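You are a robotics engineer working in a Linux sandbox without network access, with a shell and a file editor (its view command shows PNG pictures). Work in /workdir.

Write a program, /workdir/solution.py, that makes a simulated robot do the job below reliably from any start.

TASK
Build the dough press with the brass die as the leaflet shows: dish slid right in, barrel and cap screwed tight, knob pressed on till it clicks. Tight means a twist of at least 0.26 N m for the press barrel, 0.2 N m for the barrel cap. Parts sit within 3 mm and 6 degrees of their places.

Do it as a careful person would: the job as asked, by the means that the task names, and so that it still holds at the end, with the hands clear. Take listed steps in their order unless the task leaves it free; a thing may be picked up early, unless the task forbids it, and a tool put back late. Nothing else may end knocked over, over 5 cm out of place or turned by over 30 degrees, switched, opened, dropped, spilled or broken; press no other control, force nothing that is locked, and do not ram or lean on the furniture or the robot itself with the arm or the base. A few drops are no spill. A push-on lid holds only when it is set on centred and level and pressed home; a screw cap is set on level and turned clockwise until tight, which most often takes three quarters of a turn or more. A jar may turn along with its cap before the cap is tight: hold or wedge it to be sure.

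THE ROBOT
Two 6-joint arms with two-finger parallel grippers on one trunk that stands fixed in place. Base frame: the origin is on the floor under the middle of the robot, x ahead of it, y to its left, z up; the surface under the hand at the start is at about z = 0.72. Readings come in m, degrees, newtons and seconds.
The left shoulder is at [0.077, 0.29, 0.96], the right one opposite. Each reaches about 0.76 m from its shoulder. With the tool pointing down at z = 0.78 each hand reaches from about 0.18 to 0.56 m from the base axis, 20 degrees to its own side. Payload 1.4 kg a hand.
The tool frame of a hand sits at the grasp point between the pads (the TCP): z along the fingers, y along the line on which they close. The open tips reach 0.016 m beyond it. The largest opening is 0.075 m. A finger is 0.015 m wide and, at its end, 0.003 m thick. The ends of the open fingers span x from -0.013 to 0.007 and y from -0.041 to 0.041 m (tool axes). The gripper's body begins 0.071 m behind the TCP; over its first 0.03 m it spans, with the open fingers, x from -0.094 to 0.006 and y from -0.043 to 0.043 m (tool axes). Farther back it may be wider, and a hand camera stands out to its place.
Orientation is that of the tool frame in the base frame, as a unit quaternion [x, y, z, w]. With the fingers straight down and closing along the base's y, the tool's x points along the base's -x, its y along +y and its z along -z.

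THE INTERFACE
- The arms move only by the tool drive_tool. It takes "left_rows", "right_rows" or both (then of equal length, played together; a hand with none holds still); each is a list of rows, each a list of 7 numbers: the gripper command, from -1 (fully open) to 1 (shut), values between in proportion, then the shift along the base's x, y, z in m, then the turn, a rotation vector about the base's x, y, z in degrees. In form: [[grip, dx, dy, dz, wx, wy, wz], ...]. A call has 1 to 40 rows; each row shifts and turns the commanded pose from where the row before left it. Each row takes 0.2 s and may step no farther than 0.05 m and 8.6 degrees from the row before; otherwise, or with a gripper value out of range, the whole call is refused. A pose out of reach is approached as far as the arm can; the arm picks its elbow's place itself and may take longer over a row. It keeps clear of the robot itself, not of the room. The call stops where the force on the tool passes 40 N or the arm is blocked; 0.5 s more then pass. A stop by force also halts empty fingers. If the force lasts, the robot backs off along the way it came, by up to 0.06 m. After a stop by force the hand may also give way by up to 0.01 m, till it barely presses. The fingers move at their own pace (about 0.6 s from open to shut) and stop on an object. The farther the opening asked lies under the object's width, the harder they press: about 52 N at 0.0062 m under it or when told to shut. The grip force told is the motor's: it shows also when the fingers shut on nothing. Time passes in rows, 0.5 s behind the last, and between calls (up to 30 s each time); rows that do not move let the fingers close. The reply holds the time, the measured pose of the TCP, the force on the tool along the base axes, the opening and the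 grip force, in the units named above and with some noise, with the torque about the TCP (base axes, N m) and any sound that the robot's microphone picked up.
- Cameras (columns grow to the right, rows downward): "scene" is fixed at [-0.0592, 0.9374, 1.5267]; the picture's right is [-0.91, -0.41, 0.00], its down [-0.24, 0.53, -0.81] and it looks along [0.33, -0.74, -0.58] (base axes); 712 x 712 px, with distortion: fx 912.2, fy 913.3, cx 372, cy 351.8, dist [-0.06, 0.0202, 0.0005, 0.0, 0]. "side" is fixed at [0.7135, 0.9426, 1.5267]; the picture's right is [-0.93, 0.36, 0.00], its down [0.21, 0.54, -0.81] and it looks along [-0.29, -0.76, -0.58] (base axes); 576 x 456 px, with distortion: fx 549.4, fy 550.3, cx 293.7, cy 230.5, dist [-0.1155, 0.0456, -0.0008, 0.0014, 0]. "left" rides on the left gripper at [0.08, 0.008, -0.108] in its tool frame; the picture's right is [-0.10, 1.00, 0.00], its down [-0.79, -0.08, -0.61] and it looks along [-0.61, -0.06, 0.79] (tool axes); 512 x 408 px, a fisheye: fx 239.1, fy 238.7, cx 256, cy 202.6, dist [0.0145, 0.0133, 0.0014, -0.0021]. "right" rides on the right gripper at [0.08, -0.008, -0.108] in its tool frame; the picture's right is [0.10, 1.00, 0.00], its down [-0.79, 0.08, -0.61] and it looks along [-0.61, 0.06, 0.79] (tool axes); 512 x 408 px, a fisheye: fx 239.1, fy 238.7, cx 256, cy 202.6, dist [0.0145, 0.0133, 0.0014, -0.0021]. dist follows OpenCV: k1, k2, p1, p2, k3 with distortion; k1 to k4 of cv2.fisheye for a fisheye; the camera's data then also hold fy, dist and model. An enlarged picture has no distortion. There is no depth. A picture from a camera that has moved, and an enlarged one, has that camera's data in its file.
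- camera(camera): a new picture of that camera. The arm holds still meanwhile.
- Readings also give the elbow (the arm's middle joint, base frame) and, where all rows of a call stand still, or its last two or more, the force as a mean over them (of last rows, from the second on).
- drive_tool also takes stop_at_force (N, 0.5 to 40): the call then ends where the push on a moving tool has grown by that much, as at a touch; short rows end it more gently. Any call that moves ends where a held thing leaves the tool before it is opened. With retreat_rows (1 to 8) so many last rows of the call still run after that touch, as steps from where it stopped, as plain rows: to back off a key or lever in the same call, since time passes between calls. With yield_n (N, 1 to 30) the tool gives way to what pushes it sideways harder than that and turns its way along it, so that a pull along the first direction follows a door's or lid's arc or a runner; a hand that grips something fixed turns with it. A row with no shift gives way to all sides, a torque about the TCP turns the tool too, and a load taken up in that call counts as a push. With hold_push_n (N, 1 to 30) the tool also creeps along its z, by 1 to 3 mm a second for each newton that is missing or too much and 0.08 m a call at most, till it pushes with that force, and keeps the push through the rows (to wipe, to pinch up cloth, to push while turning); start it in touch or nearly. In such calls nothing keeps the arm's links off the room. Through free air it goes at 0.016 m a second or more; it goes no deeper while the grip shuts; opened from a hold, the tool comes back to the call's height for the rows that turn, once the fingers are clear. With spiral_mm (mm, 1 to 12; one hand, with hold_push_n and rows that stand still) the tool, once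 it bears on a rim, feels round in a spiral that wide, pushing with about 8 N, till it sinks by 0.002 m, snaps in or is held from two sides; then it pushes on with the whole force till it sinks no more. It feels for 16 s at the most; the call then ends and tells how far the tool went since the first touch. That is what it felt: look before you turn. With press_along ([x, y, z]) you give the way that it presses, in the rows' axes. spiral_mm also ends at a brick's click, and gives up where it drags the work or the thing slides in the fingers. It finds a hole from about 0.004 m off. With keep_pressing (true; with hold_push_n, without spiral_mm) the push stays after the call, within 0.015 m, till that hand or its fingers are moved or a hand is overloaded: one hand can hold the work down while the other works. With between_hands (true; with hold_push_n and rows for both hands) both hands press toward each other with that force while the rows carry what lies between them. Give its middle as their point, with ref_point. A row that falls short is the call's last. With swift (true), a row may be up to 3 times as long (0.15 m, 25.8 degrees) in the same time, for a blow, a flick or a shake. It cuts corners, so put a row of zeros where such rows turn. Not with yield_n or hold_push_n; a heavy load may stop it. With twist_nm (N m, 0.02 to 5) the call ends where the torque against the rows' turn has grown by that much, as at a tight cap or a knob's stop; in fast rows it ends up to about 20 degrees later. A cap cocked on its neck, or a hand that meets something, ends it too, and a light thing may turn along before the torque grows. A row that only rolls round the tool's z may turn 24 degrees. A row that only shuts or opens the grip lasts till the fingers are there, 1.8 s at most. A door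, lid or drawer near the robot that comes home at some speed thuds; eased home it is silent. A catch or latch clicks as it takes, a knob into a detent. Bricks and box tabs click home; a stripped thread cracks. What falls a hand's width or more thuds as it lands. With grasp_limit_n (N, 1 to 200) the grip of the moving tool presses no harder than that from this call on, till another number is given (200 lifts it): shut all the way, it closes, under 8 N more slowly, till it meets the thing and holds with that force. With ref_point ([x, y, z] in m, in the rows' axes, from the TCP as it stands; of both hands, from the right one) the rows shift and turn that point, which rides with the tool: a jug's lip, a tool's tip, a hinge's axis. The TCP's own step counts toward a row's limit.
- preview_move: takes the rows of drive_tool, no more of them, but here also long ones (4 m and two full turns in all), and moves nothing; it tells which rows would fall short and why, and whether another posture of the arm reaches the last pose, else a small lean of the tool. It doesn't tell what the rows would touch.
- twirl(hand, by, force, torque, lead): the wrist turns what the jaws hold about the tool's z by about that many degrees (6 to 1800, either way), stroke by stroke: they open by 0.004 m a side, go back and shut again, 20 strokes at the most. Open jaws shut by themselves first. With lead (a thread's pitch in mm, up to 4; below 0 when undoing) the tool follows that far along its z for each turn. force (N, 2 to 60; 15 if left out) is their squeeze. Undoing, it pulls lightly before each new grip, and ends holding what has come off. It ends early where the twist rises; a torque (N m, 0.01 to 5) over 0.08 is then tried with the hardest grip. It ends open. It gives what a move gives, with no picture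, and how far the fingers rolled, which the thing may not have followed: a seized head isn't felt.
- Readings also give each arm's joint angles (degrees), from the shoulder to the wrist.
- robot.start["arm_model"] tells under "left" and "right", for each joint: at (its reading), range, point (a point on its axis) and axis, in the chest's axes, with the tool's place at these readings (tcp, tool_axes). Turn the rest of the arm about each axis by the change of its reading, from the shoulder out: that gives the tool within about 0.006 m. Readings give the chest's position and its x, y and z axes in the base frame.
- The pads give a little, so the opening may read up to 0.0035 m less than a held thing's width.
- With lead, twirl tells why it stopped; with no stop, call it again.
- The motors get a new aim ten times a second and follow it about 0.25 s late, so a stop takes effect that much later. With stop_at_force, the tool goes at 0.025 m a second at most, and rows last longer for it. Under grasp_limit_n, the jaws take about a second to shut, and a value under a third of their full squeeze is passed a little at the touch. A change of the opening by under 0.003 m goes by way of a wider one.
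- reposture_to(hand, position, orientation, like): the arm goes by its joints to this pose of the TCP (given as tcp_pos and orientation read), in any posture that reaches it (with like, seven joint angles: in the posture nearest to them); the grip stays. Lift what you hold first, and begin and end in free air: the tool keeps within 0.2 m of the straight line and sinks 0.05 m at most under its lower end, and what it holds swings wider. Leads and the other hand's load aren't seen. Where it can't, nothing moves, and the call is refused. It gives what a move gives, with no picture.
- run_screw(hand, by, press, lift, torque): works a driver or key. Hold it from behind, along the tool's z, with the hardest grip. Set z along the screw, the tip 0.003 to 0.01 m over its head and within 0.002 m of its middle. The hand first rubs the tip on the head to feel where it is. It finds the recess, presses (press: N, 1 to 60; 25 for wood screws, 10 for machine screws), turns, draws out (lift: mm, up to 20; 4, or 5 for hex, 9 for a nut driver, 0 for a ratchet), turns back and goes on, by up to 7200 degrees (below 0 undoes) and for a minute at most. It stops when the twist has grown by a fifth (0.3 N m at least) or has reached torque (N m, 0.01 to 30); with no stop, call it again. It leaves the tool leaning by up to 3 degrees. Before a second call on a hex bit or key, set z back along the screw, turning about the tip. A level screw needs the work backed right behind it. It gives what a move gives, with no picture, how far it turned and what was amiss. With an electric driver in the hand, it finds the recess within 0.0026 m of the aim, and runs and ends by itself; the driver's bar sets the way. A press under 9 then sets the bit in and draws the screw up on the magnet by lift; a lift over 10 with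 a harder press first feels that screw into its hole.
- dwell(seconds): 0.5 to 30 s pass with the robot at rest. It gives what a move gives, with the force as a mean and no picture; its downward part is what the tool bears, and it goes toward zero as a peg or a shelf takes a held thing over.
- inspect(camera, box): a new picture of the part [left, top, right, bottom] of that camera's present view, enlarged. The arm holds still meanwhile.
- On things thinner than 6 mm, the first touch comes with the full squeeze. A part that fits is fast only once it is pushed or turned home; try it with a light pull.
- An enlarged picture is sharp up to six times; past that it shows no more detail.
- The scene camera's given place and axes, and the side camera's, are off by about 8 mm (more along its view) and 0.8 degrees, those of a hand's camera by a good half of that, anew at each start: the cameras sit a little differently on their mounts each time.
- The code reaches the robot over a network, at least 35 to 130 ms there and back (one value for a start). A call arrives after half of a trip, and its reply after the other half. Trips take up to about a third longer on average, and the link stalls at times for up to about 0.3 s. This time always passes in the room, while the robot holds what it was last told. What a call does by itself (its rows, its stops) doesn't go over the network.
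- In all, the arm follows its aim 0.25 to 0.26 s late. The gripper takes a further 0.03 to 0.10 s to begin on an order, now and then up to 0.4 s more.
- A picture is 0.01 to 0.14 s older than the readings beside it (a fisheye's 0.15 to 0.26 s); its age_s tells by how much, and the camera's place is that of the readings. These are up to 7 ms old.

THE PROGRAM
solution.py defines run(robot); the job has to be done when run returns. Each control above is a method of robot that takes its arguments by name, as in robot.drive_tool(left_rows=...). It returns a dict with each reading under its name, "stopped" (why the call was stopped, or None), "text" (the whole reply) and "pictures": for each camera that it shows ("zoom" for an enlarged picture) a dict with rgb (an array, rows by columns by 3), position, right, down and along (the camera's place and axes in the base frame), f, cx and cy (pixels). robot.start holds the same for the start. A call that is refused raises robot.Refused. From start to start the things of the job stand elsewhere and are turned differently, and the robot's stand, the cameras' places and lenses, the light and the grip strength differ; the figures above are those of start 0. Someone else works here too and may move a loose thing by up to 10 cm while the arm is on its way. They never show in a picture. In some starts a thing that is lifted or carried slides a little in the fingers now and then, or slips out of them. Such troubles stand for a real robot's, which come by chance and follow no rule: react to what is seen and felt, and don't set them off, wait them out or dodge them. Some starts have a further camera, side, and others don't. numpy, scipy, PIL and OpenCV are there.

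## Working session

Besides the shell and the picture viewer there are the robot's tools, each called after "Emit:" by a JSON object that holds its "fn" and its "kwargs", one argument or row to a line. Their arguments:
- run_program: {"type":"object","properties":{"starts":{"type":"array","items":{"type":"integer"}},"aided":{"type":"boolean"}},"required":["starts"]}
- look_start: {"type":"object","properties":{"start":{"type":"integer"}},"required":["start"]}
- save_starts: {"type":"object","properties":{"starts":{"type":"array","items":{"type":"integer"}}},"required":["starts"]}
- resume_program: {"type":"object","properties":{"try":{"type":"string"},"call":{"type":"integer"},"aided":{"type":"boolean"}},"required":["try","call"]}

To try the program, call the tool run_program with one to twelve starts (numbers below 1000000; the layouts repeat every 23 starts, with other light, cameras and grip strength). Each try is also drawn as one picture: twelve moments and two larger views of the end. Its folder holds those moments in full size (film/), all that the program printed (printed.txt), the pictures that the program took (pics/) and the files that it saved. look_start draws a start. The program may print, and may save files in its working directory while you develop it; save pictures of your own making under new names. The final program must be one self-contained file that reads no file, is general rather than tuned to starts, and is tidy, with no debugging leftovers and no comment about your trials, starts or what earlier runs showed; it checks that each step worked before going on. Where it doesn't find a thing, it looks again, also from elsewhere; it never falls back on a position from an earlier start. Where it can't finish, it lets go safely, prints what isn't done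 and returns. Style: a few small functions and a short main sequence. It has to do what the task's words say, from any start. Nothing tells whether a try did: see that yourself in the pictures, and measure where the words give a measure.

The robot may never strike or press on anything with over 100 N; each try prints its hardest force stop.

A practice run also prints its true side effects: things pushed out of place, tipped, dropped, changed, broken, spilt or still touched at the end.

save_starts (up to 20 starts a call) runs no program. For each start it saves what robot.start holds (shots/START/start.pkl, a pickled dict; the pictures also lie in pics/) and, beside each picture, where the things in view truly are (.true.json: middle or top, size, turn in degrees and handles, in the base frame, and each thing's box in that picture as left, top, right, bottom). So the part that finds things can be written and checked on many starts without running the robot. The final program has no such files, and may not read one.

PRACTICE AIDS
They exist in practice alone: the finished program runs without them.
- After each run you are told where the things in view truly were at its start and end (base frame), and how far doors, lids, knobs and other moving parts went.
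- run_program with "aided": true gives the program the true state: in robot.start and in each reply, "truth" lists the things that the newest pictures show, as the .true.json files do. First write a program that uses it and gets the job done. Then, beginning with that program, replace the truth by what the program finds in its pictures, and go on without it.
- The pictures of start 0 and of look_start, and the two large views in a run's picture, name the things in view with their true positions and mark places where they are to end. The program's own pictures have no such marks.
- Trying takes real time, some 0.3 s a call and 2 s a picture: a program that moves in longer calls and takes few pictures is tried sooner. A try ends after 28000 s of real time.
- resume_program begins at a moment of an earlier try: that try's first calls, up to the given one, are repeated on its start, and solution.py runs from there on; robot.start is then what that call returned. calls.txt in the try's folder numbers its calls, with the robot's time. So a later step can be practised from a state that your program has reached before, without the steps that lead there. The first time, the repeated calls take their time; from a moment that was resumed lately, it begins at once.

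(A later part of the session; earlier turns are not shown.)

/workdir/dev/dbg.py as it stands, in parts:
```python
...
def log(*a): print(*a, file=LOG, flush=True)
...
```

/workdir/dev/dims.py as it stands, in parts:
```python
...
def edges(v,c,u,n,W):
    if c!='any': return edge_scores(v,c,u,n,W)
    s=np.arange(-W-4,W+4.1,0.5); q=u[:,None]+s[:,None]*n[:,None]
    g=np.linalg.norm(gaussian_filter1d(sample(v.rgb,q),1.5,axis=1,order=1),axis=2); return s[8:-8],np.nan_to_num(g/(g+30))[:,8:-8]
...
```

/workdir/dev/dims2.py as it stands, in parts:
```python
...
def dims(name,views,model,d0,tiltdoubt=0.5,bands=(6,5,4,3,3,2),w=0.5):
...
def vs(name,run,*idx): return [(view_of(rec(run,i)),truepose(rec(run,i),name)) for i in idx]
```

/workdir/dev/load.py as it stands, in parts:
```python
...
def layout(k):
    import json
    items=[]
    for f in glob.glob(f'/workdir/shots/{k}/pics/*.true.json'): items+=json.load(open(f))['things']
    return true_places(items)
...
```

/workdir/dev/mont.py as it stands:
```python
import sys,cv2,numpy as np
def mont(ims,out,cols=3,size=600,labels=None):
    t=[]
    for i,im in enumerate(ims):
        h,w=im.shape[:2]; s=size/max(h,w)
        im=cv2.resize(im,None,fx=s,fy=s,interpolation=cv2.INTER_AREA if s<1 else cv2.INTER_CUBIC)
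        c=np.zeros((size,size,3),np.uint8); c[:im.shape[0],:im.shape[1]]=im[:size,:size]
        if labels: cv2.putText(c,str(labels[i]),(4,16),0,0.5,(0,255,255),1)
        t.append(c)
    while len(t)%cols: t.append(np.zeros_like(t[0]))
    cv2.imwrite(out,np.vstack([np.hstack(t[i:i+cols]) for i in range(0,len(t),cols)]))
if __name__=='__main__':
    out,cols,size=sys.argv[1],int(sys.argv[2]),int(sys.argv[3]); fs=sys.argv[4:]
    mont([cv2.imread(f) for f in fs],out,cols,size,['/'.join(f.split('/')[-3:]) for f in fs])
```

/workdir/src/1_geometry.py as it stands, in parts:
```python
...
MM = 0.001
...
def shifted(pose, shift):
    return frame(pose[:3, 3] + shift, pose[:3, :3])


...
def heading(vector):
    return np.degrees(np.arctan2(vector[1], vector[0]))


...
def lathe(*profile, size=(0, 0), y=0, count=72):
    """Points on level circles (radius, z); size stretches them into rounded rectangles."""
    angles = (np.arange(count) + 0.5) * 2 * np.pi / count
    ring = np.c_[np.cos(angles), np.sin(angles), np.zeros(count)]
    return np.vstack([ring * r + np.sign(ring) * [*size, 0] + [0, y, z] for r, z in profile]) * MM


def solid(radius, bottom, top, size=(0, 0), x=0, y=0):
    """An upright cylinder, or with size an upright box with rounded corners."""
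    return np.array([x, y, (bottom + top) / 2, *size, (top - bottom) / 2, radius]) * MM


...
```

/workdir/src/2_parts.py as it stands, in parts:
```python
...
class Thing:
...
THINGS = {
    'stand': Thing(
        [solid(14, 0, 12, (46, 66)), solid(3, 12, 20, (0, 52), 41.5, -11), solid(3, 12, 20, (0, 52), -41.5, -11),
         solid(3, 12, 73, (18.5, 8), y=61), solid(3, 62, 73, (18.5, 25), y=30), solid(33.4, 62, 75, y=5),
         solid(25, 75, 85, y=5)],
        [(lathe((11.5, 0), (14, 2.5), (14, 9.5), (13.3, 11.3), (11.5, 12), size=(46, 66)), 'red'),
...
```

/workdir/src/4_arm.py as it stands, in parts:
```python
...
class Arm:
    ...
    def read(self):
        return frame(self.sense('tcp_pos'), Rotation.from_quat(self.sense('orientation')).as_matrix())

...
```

View /workdir/v/a.png

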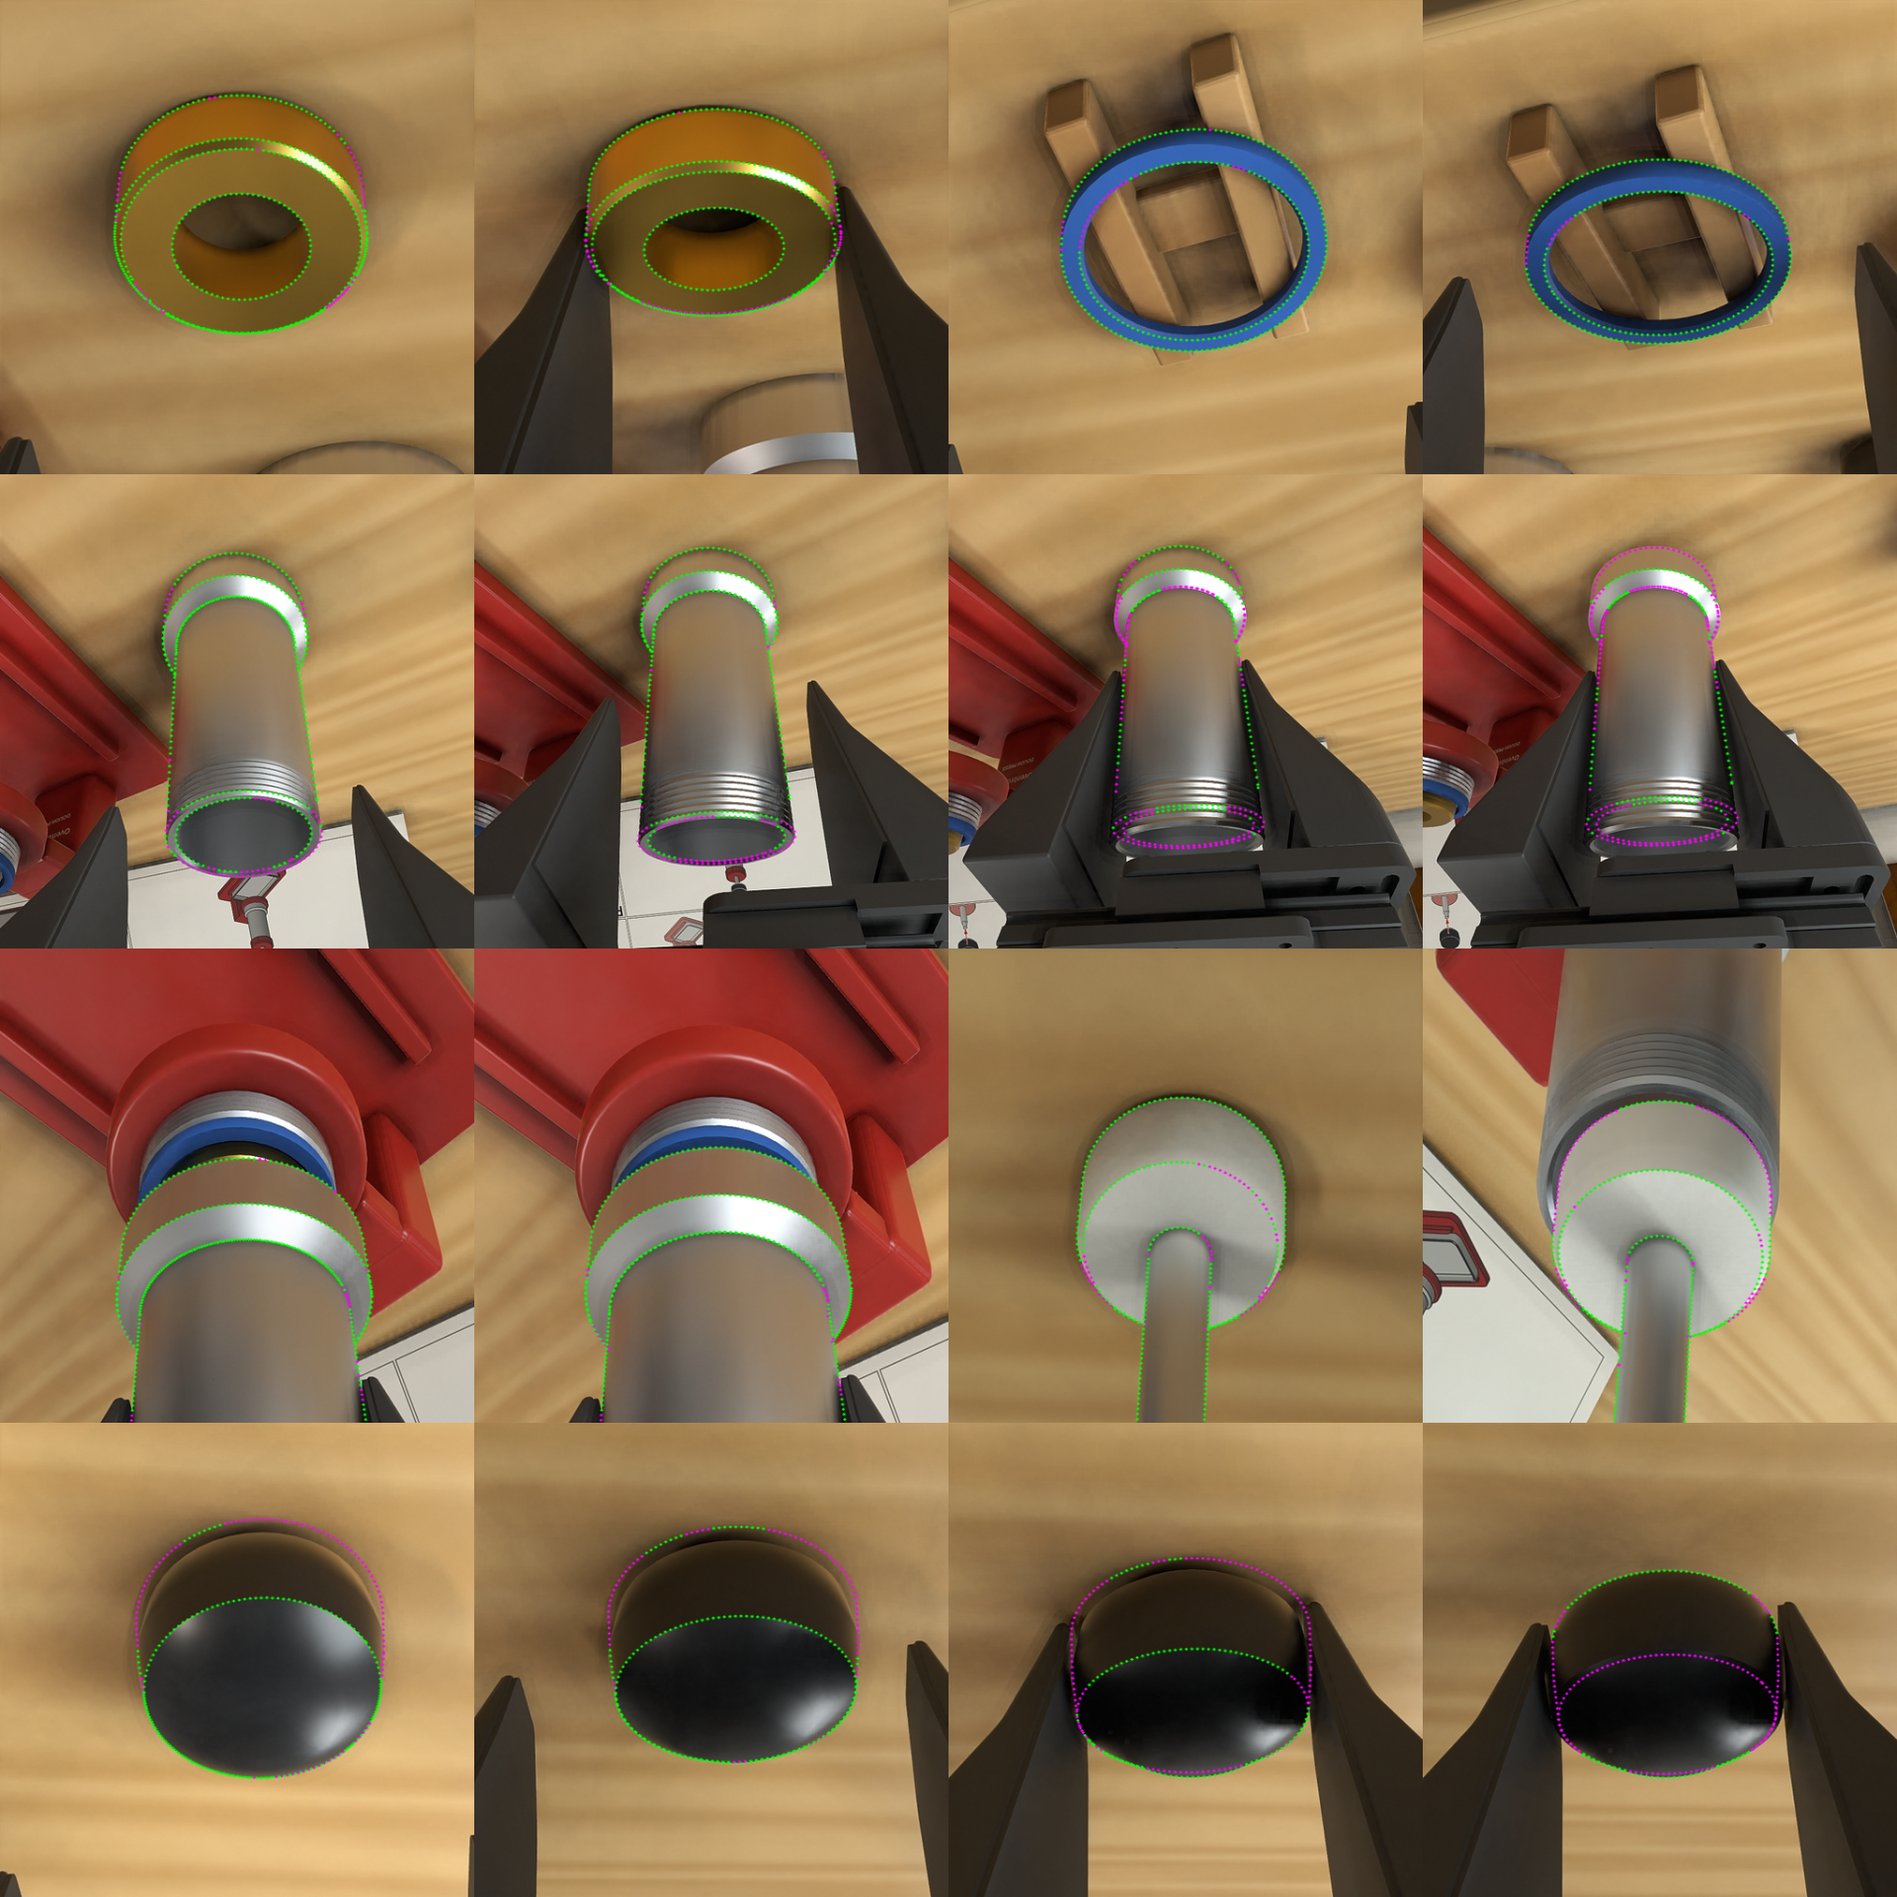

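```bash
cd /workdir && cat > dev/t.py <<'E'
exec(open('/workdir/dev/dims2.py').read())
def off(l,d=(-5,4,0)): return [(v,shifted(g,np.array(d)*MM)) for v,g in l]
ims=[]
ims+=dims('knob',off(vs('knob','012',21,22,23,24,25,26,28),(-6,6,1)),lambda r0,z1,r1,z2,r3,z3,r4,z4:Thing([],[(lathe((r3,z3)),'grey'),(lathe((r0,0),(r1,z1),(21,z2),(r3,z3),(r4,z4),(0.1,24)),'any')]),dict(r0=17,z1=3,r1=19.8,z2=9,r3=19.7,z3=17,r4=12,z4=22),tiltdoubt=1)[::2]
ims+=dims('barrel',off(vs('barrel','012',26,27,28,9,5)+vs('barrel','009',32,33)),lambda ri,ro,zo,rt,zs,zc:Thing([solid(29,0,15),solid(23.2,0,107)],[(lathe((ri,108)),'-light'),(lathe((ro,108)),'any'),(lathe((29,zs)),'light'),(lathe((rt,zc)),'-light'),(lathe((rt,zc),(rt,zo),(ro,108)),'any')]),dict(ri=20.7,ro=22.7,zo=107,rt=23.6,zs=15.4,zc=19.5))[::2]
def neck(rh,zh,zn,zc,ro,ri,zi):
    return Thing([solid(33,62,75,y=5),solid(24.5,75,82,y=5)],[THINGS['stand'].edges[0],(lathe((rh,62),(rh,zh),y=5),'red'),(lathe((25,zn),(25,zc),(ro,85),y=5),'-red'),(lathe((ro,85),y=5),'any'),(lathe((ri,85),y=5),'any'),(lathe((25,zc),y=5),'any')])
ims+=dims('stand',off(vs('stand','009',2,3,4,5,6,9,10,11,12,13)),neck,dict(rh=33.4,zh=74,zn=75,zc=84,ro=24,ri=21.5,zi=82))[::3]
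mont(ims,'v/a.png',4,480)
E
time python3 dev/t.py
```

```text
knob 0.12 {'r0': 20.18, 'z1': 2.96, 'r1': 20.12, 'z2': 6.73, 'r3': 19.71, 'z3': 15.23, 'r4': 12.0, 'z4': 20.38}
  share 0.97 depth err -1.1 of 188 [-0.22  0.81  1.28  0.28 -0.27]
  share 0.95 depth err -1.6 of 154 [-0.37  0.71  2.13  0.43 -0.18]
  share 0.79 depth err -2.0 of 148 [-0.88  1.36  2.35  0.32 -0.05]
  share 0.78 depth err -2.0 of 148 [-0.27  0.76  2.91  0.2   1.23]
  share 0.18 depth err -1.1 of 146 [-11.38   0.51  -7.28  -0.19  -0.22]
  share 0.14 depth err -2.7 of 144 [-10.06   0.48  -4.07  -0.18   0.24]
  share 0.11 depth err -3.0 of 144 [-9.8  -0.14 -3.    0.11 -0.18]
barrel 0.2 {'ri': 20.61, 'ro': 23.59, 'zo': 107.99, 'rt': 23.65, 'zs': 14.79, 'zc': 18.76}
  share 0.81 depth err 1.5 of 273 [ 1.97 -0.74 -0.74 -0.37 -0.31]
  share 0.80 depth err 2.1 of 273 [ 1.31 -0.87 -1.61 -0.32 -0.  ]
  share 0.82 depth err 1.3 of 263 [ 2.09 -0.06 -0.66 -0.35 -0.31]
  share 0.79 depth err 1.5 of 318 [ 2.4   0.63 -0.63  0.43 -0.21]
  share 0.54 depth err 1.4 of 302 [ 1.85  1.45 -0.44  0.46 -0.25]
  share 0.88 depth err 0.6 of 226 [-0.01  1.57 -1.22 -0.21 -0.41]
  share 0.84 depth err -0.5 of 191 [ 0.11  2.44 -0.22 -0.25 -0.65]
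stand 0.23 {'rh': 33.31, 'zh': 74.48, 'zn': 75.73, 'zc': 83.99, 'ro': 24.16, 'ri': 20.0, 'zi': 82.0}
  share 0.67 depth err -1.2 of 338 [ 0.58  2.84  2.17  0.38 -0.14]
  share 0.69 depth err 0.1 of 339 [ 1.74  2.94  1.42  0.39 -0.32]
  share 0.69 depth err 0.8 of 346 [ 2.51  1.13  0.49  0.26 -0.44]
  share 0.60 depth err 0.2 of 322 [-2.31  0.04 -0.75 -0.4   0.34]
  share 0.66 depth err -0.8 of 289 [-0.67  0.36  0.59 -0.31 -0.05]
  share 0.55 depth err -0.3 of 329 [-0.87 -1.19 -0.58 -0.03  0.66]
  share 0.63 depth err -0.0 of 329 [-0.89 -0.88 -0.69  0.1   0.68]
  share 0.68 depth err 2.5 of 336 [3.58 4.42 3.44 0.39 0.08]
  share 0.71 depth err -1.4 of 308 [ 0.34 -0.53  1.93  0.31 -0.08]
  share 0.56 depth err 0.2 of 274 [ 1.41 -0.39  0.12  0.6  -0.04]
real	0m14.198s
user	0m22.991s
sys	0m0.196s
```

View /workdir/v/a.png

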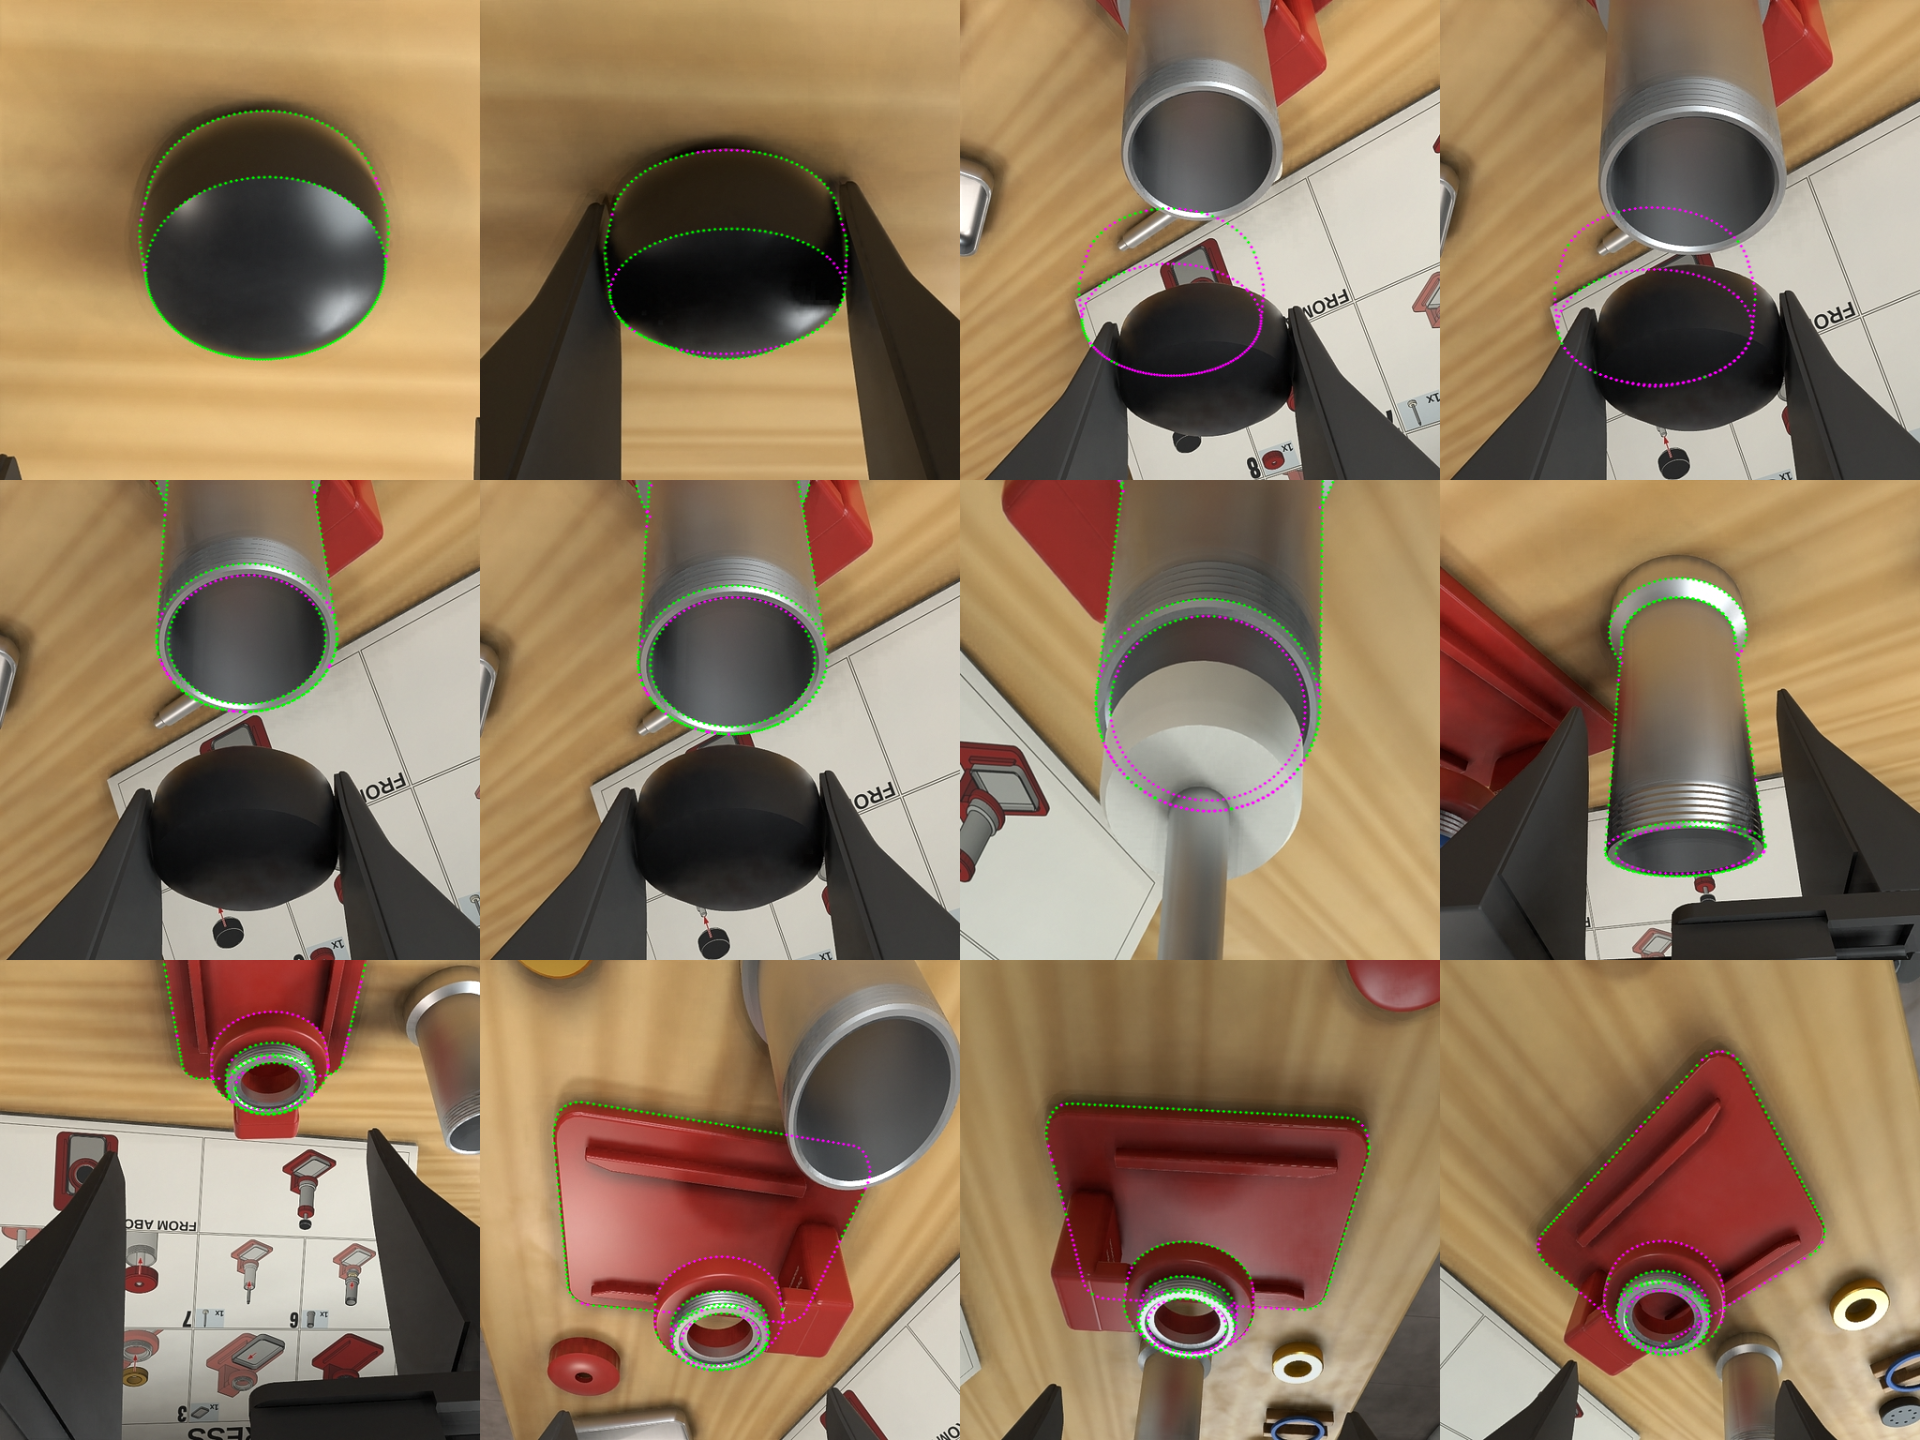

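```bash
cd /workdir && python3 - <<'E'
exec(open('/workdir/dev/load.py').read())
for k in range(23):
    L=layout(k); print(k,' '.join(f"{n[:3]}({L[n][0,3]*1e3:.0f},{L[n][1,3]*1e3:.0f}"+(f",{heading(L[n][:3,0]):.0f})" if n in('stand','rest','dish') else ')') for n in ['stand','dish','rest','die','barrel','plunger','cap','knob','noodle die'] if n in L))
E
python3 - <<'E'
import pickle,sys,cv2
sys.path.insert(0,'/workdir/dev')
from mont import mont
L=pickle.load(open('/workdir/runs/006_start0/log.pkl','rb'))['log']
idx=[38,42,39,43,40,25,46,54]
mont([L[i]['pic']['rgb'][...,::-1] for i in idx],'/workdir/v/a.png',4,480,idx)
E
```

```text
0 sta(410,62,-89) dis(378,-179,-71) res(314,278,-88) die(332,186) bar(429,187) plu(485,-315) cap(339,-72) kno(447,324) noo(340,345)
1 sta(489,26,85) dis(495,-300,-77) res(508,229,-96) die(432,138) bar(527,142) plu(420,-90) cap(445,-176) kno(687,228) noo(440,295)
2 sta(421,4,-103) dis(415,-295,-90) res(352,224,-79) die(366,129) bar(447,144) plu(425,-168) cap(330,-192) kno(493,277) noo(340,295)
3 sta(457,19,4) dis(376,-319,-55) res(327,210,-56) die(325,117) bar(491,170) plu(338,24) cap(395,-128) kno(448,277) noo(340,295)
4 sta(560,-30,-90) dis(578,-276,124) res(564,192,-84) die(475,88) bar(633,93) plu(465,-360) cap(469,-158) kno(556,289) noo(490,245)
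5 sta(489,-97,-91) dis(484,-360,-60) res(385,120,-123) die(405,20) bar(512,37) plu(516,-246) cap(430,-217) kno(529,213) noo(390,195)
6 sta(430,5,18) dis(504,-294,-6) res(455,241,-90) die(385,152) bar(530,155) plu(522,-152) cap(404,-188) kno(685,246) noo(390,295)
7 sta(460,-30,-90) dis(453,-332,-18) res(417,167,-94) die(382,84) bar(458,89) plu(477,-175) cap(374,-175) kno(564,195) noo(390,245)
8 sta(486,83,-89) dis(479,-241,-127) res(429,307,-100) die(444,239) bar(521,233) plu(515,-53) cap(427,-71) kno(619,305) noo(440,395)
9 sta(434,-54,-89) dis(374,-307,-99) res(321,168,-76) die(291,-24) bar(436,80) plu(499,-332) cap(464,-205) kno(436,224) noo(340,245)
10 sta(494,66,-85) dis(486,-209,9) res(447,271,-81) die(432,196) bar(570,209) plu(529,-73) cap(423,-96) kno(546,330) noo(440,345)
11 sta(583,20,-94) dis(519,-274,-106) res(477,214,-72) die(488,143) bar(596,161) plu(436,-129) cap(522,-153) kno(654,265) noo(490,295)
12 sta(341,48,-83) dis(402,-254,-115) res(320,284,-92) die(282,166) bar(434,229) plu(374,-102) cap(294,-87) kno(525,360) noo(290,345)
13 sta(477,119,-97) dis(515,-193,-60) res(394,327,-95) die(374,232) bar(502,266) plu(550,-12) cap(416,-68) kno(557,398) noo(390,395)
14 sta(522,0,-82) dis(478,-321,-71) res(511,252,-92) die(445,148) bar(579,124) plu(533,-130) cap(410,-167) kno(580,238) noo(440,295)
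15 sta(519,38,-82) dis(505,-226,71) res(478,259,-104) die(446,150) bar(570,201) plu(507,-94) cap(424,-115) kno(545,328) noo(440,345)
16 sta(495,-1,-94) dis(464,-284,26) res(417,188,-94) die(433,115) bar(547,127) plu(529,-129) cap(445,-162) kno(531,254) noo(440,295)
17 sta(376,-11,103) dis(339,-331,-162) res(323,219,-92) die(281,127) bar(387,119) plu(380,-179) cap(299,-200) kno(414,248) noo(290,295)
18 sta(344,70,-83) dis(336,-256,12) res(344,265,-97) die(361,195) bar(450,216) plu(383,-46) cap(283,-89) kno(494,320) noo(290,345)
19 sta(478,-17,-88) dis(576,-314,-151) res(422,180,-92) die(520,205) bar(586,121) plu(538,-164) cap(452,-162) kno(576,314) noo(440,295)
20 sta(416,-17,-72) dis(358,-335,26) res(334,156,-104) die(432,128) bar(515,125) plu(447,-210) cap(337,-180) kno(515,232) noo(340,245)
21 sta(472,22,-90) dis(426,-283,-41) res(465,281,-64) die(423,139) bar(533,170) plu(515,-117) cap(400,-113) kno(607,245) noo(390,295)
22 sta(472,6,-78) dis(425,-340,83) res(490,273,-61) die(353,133) bar(552,167) plu(435,-153) cap(350,-176) kno(654,251) noo(390,295)
```

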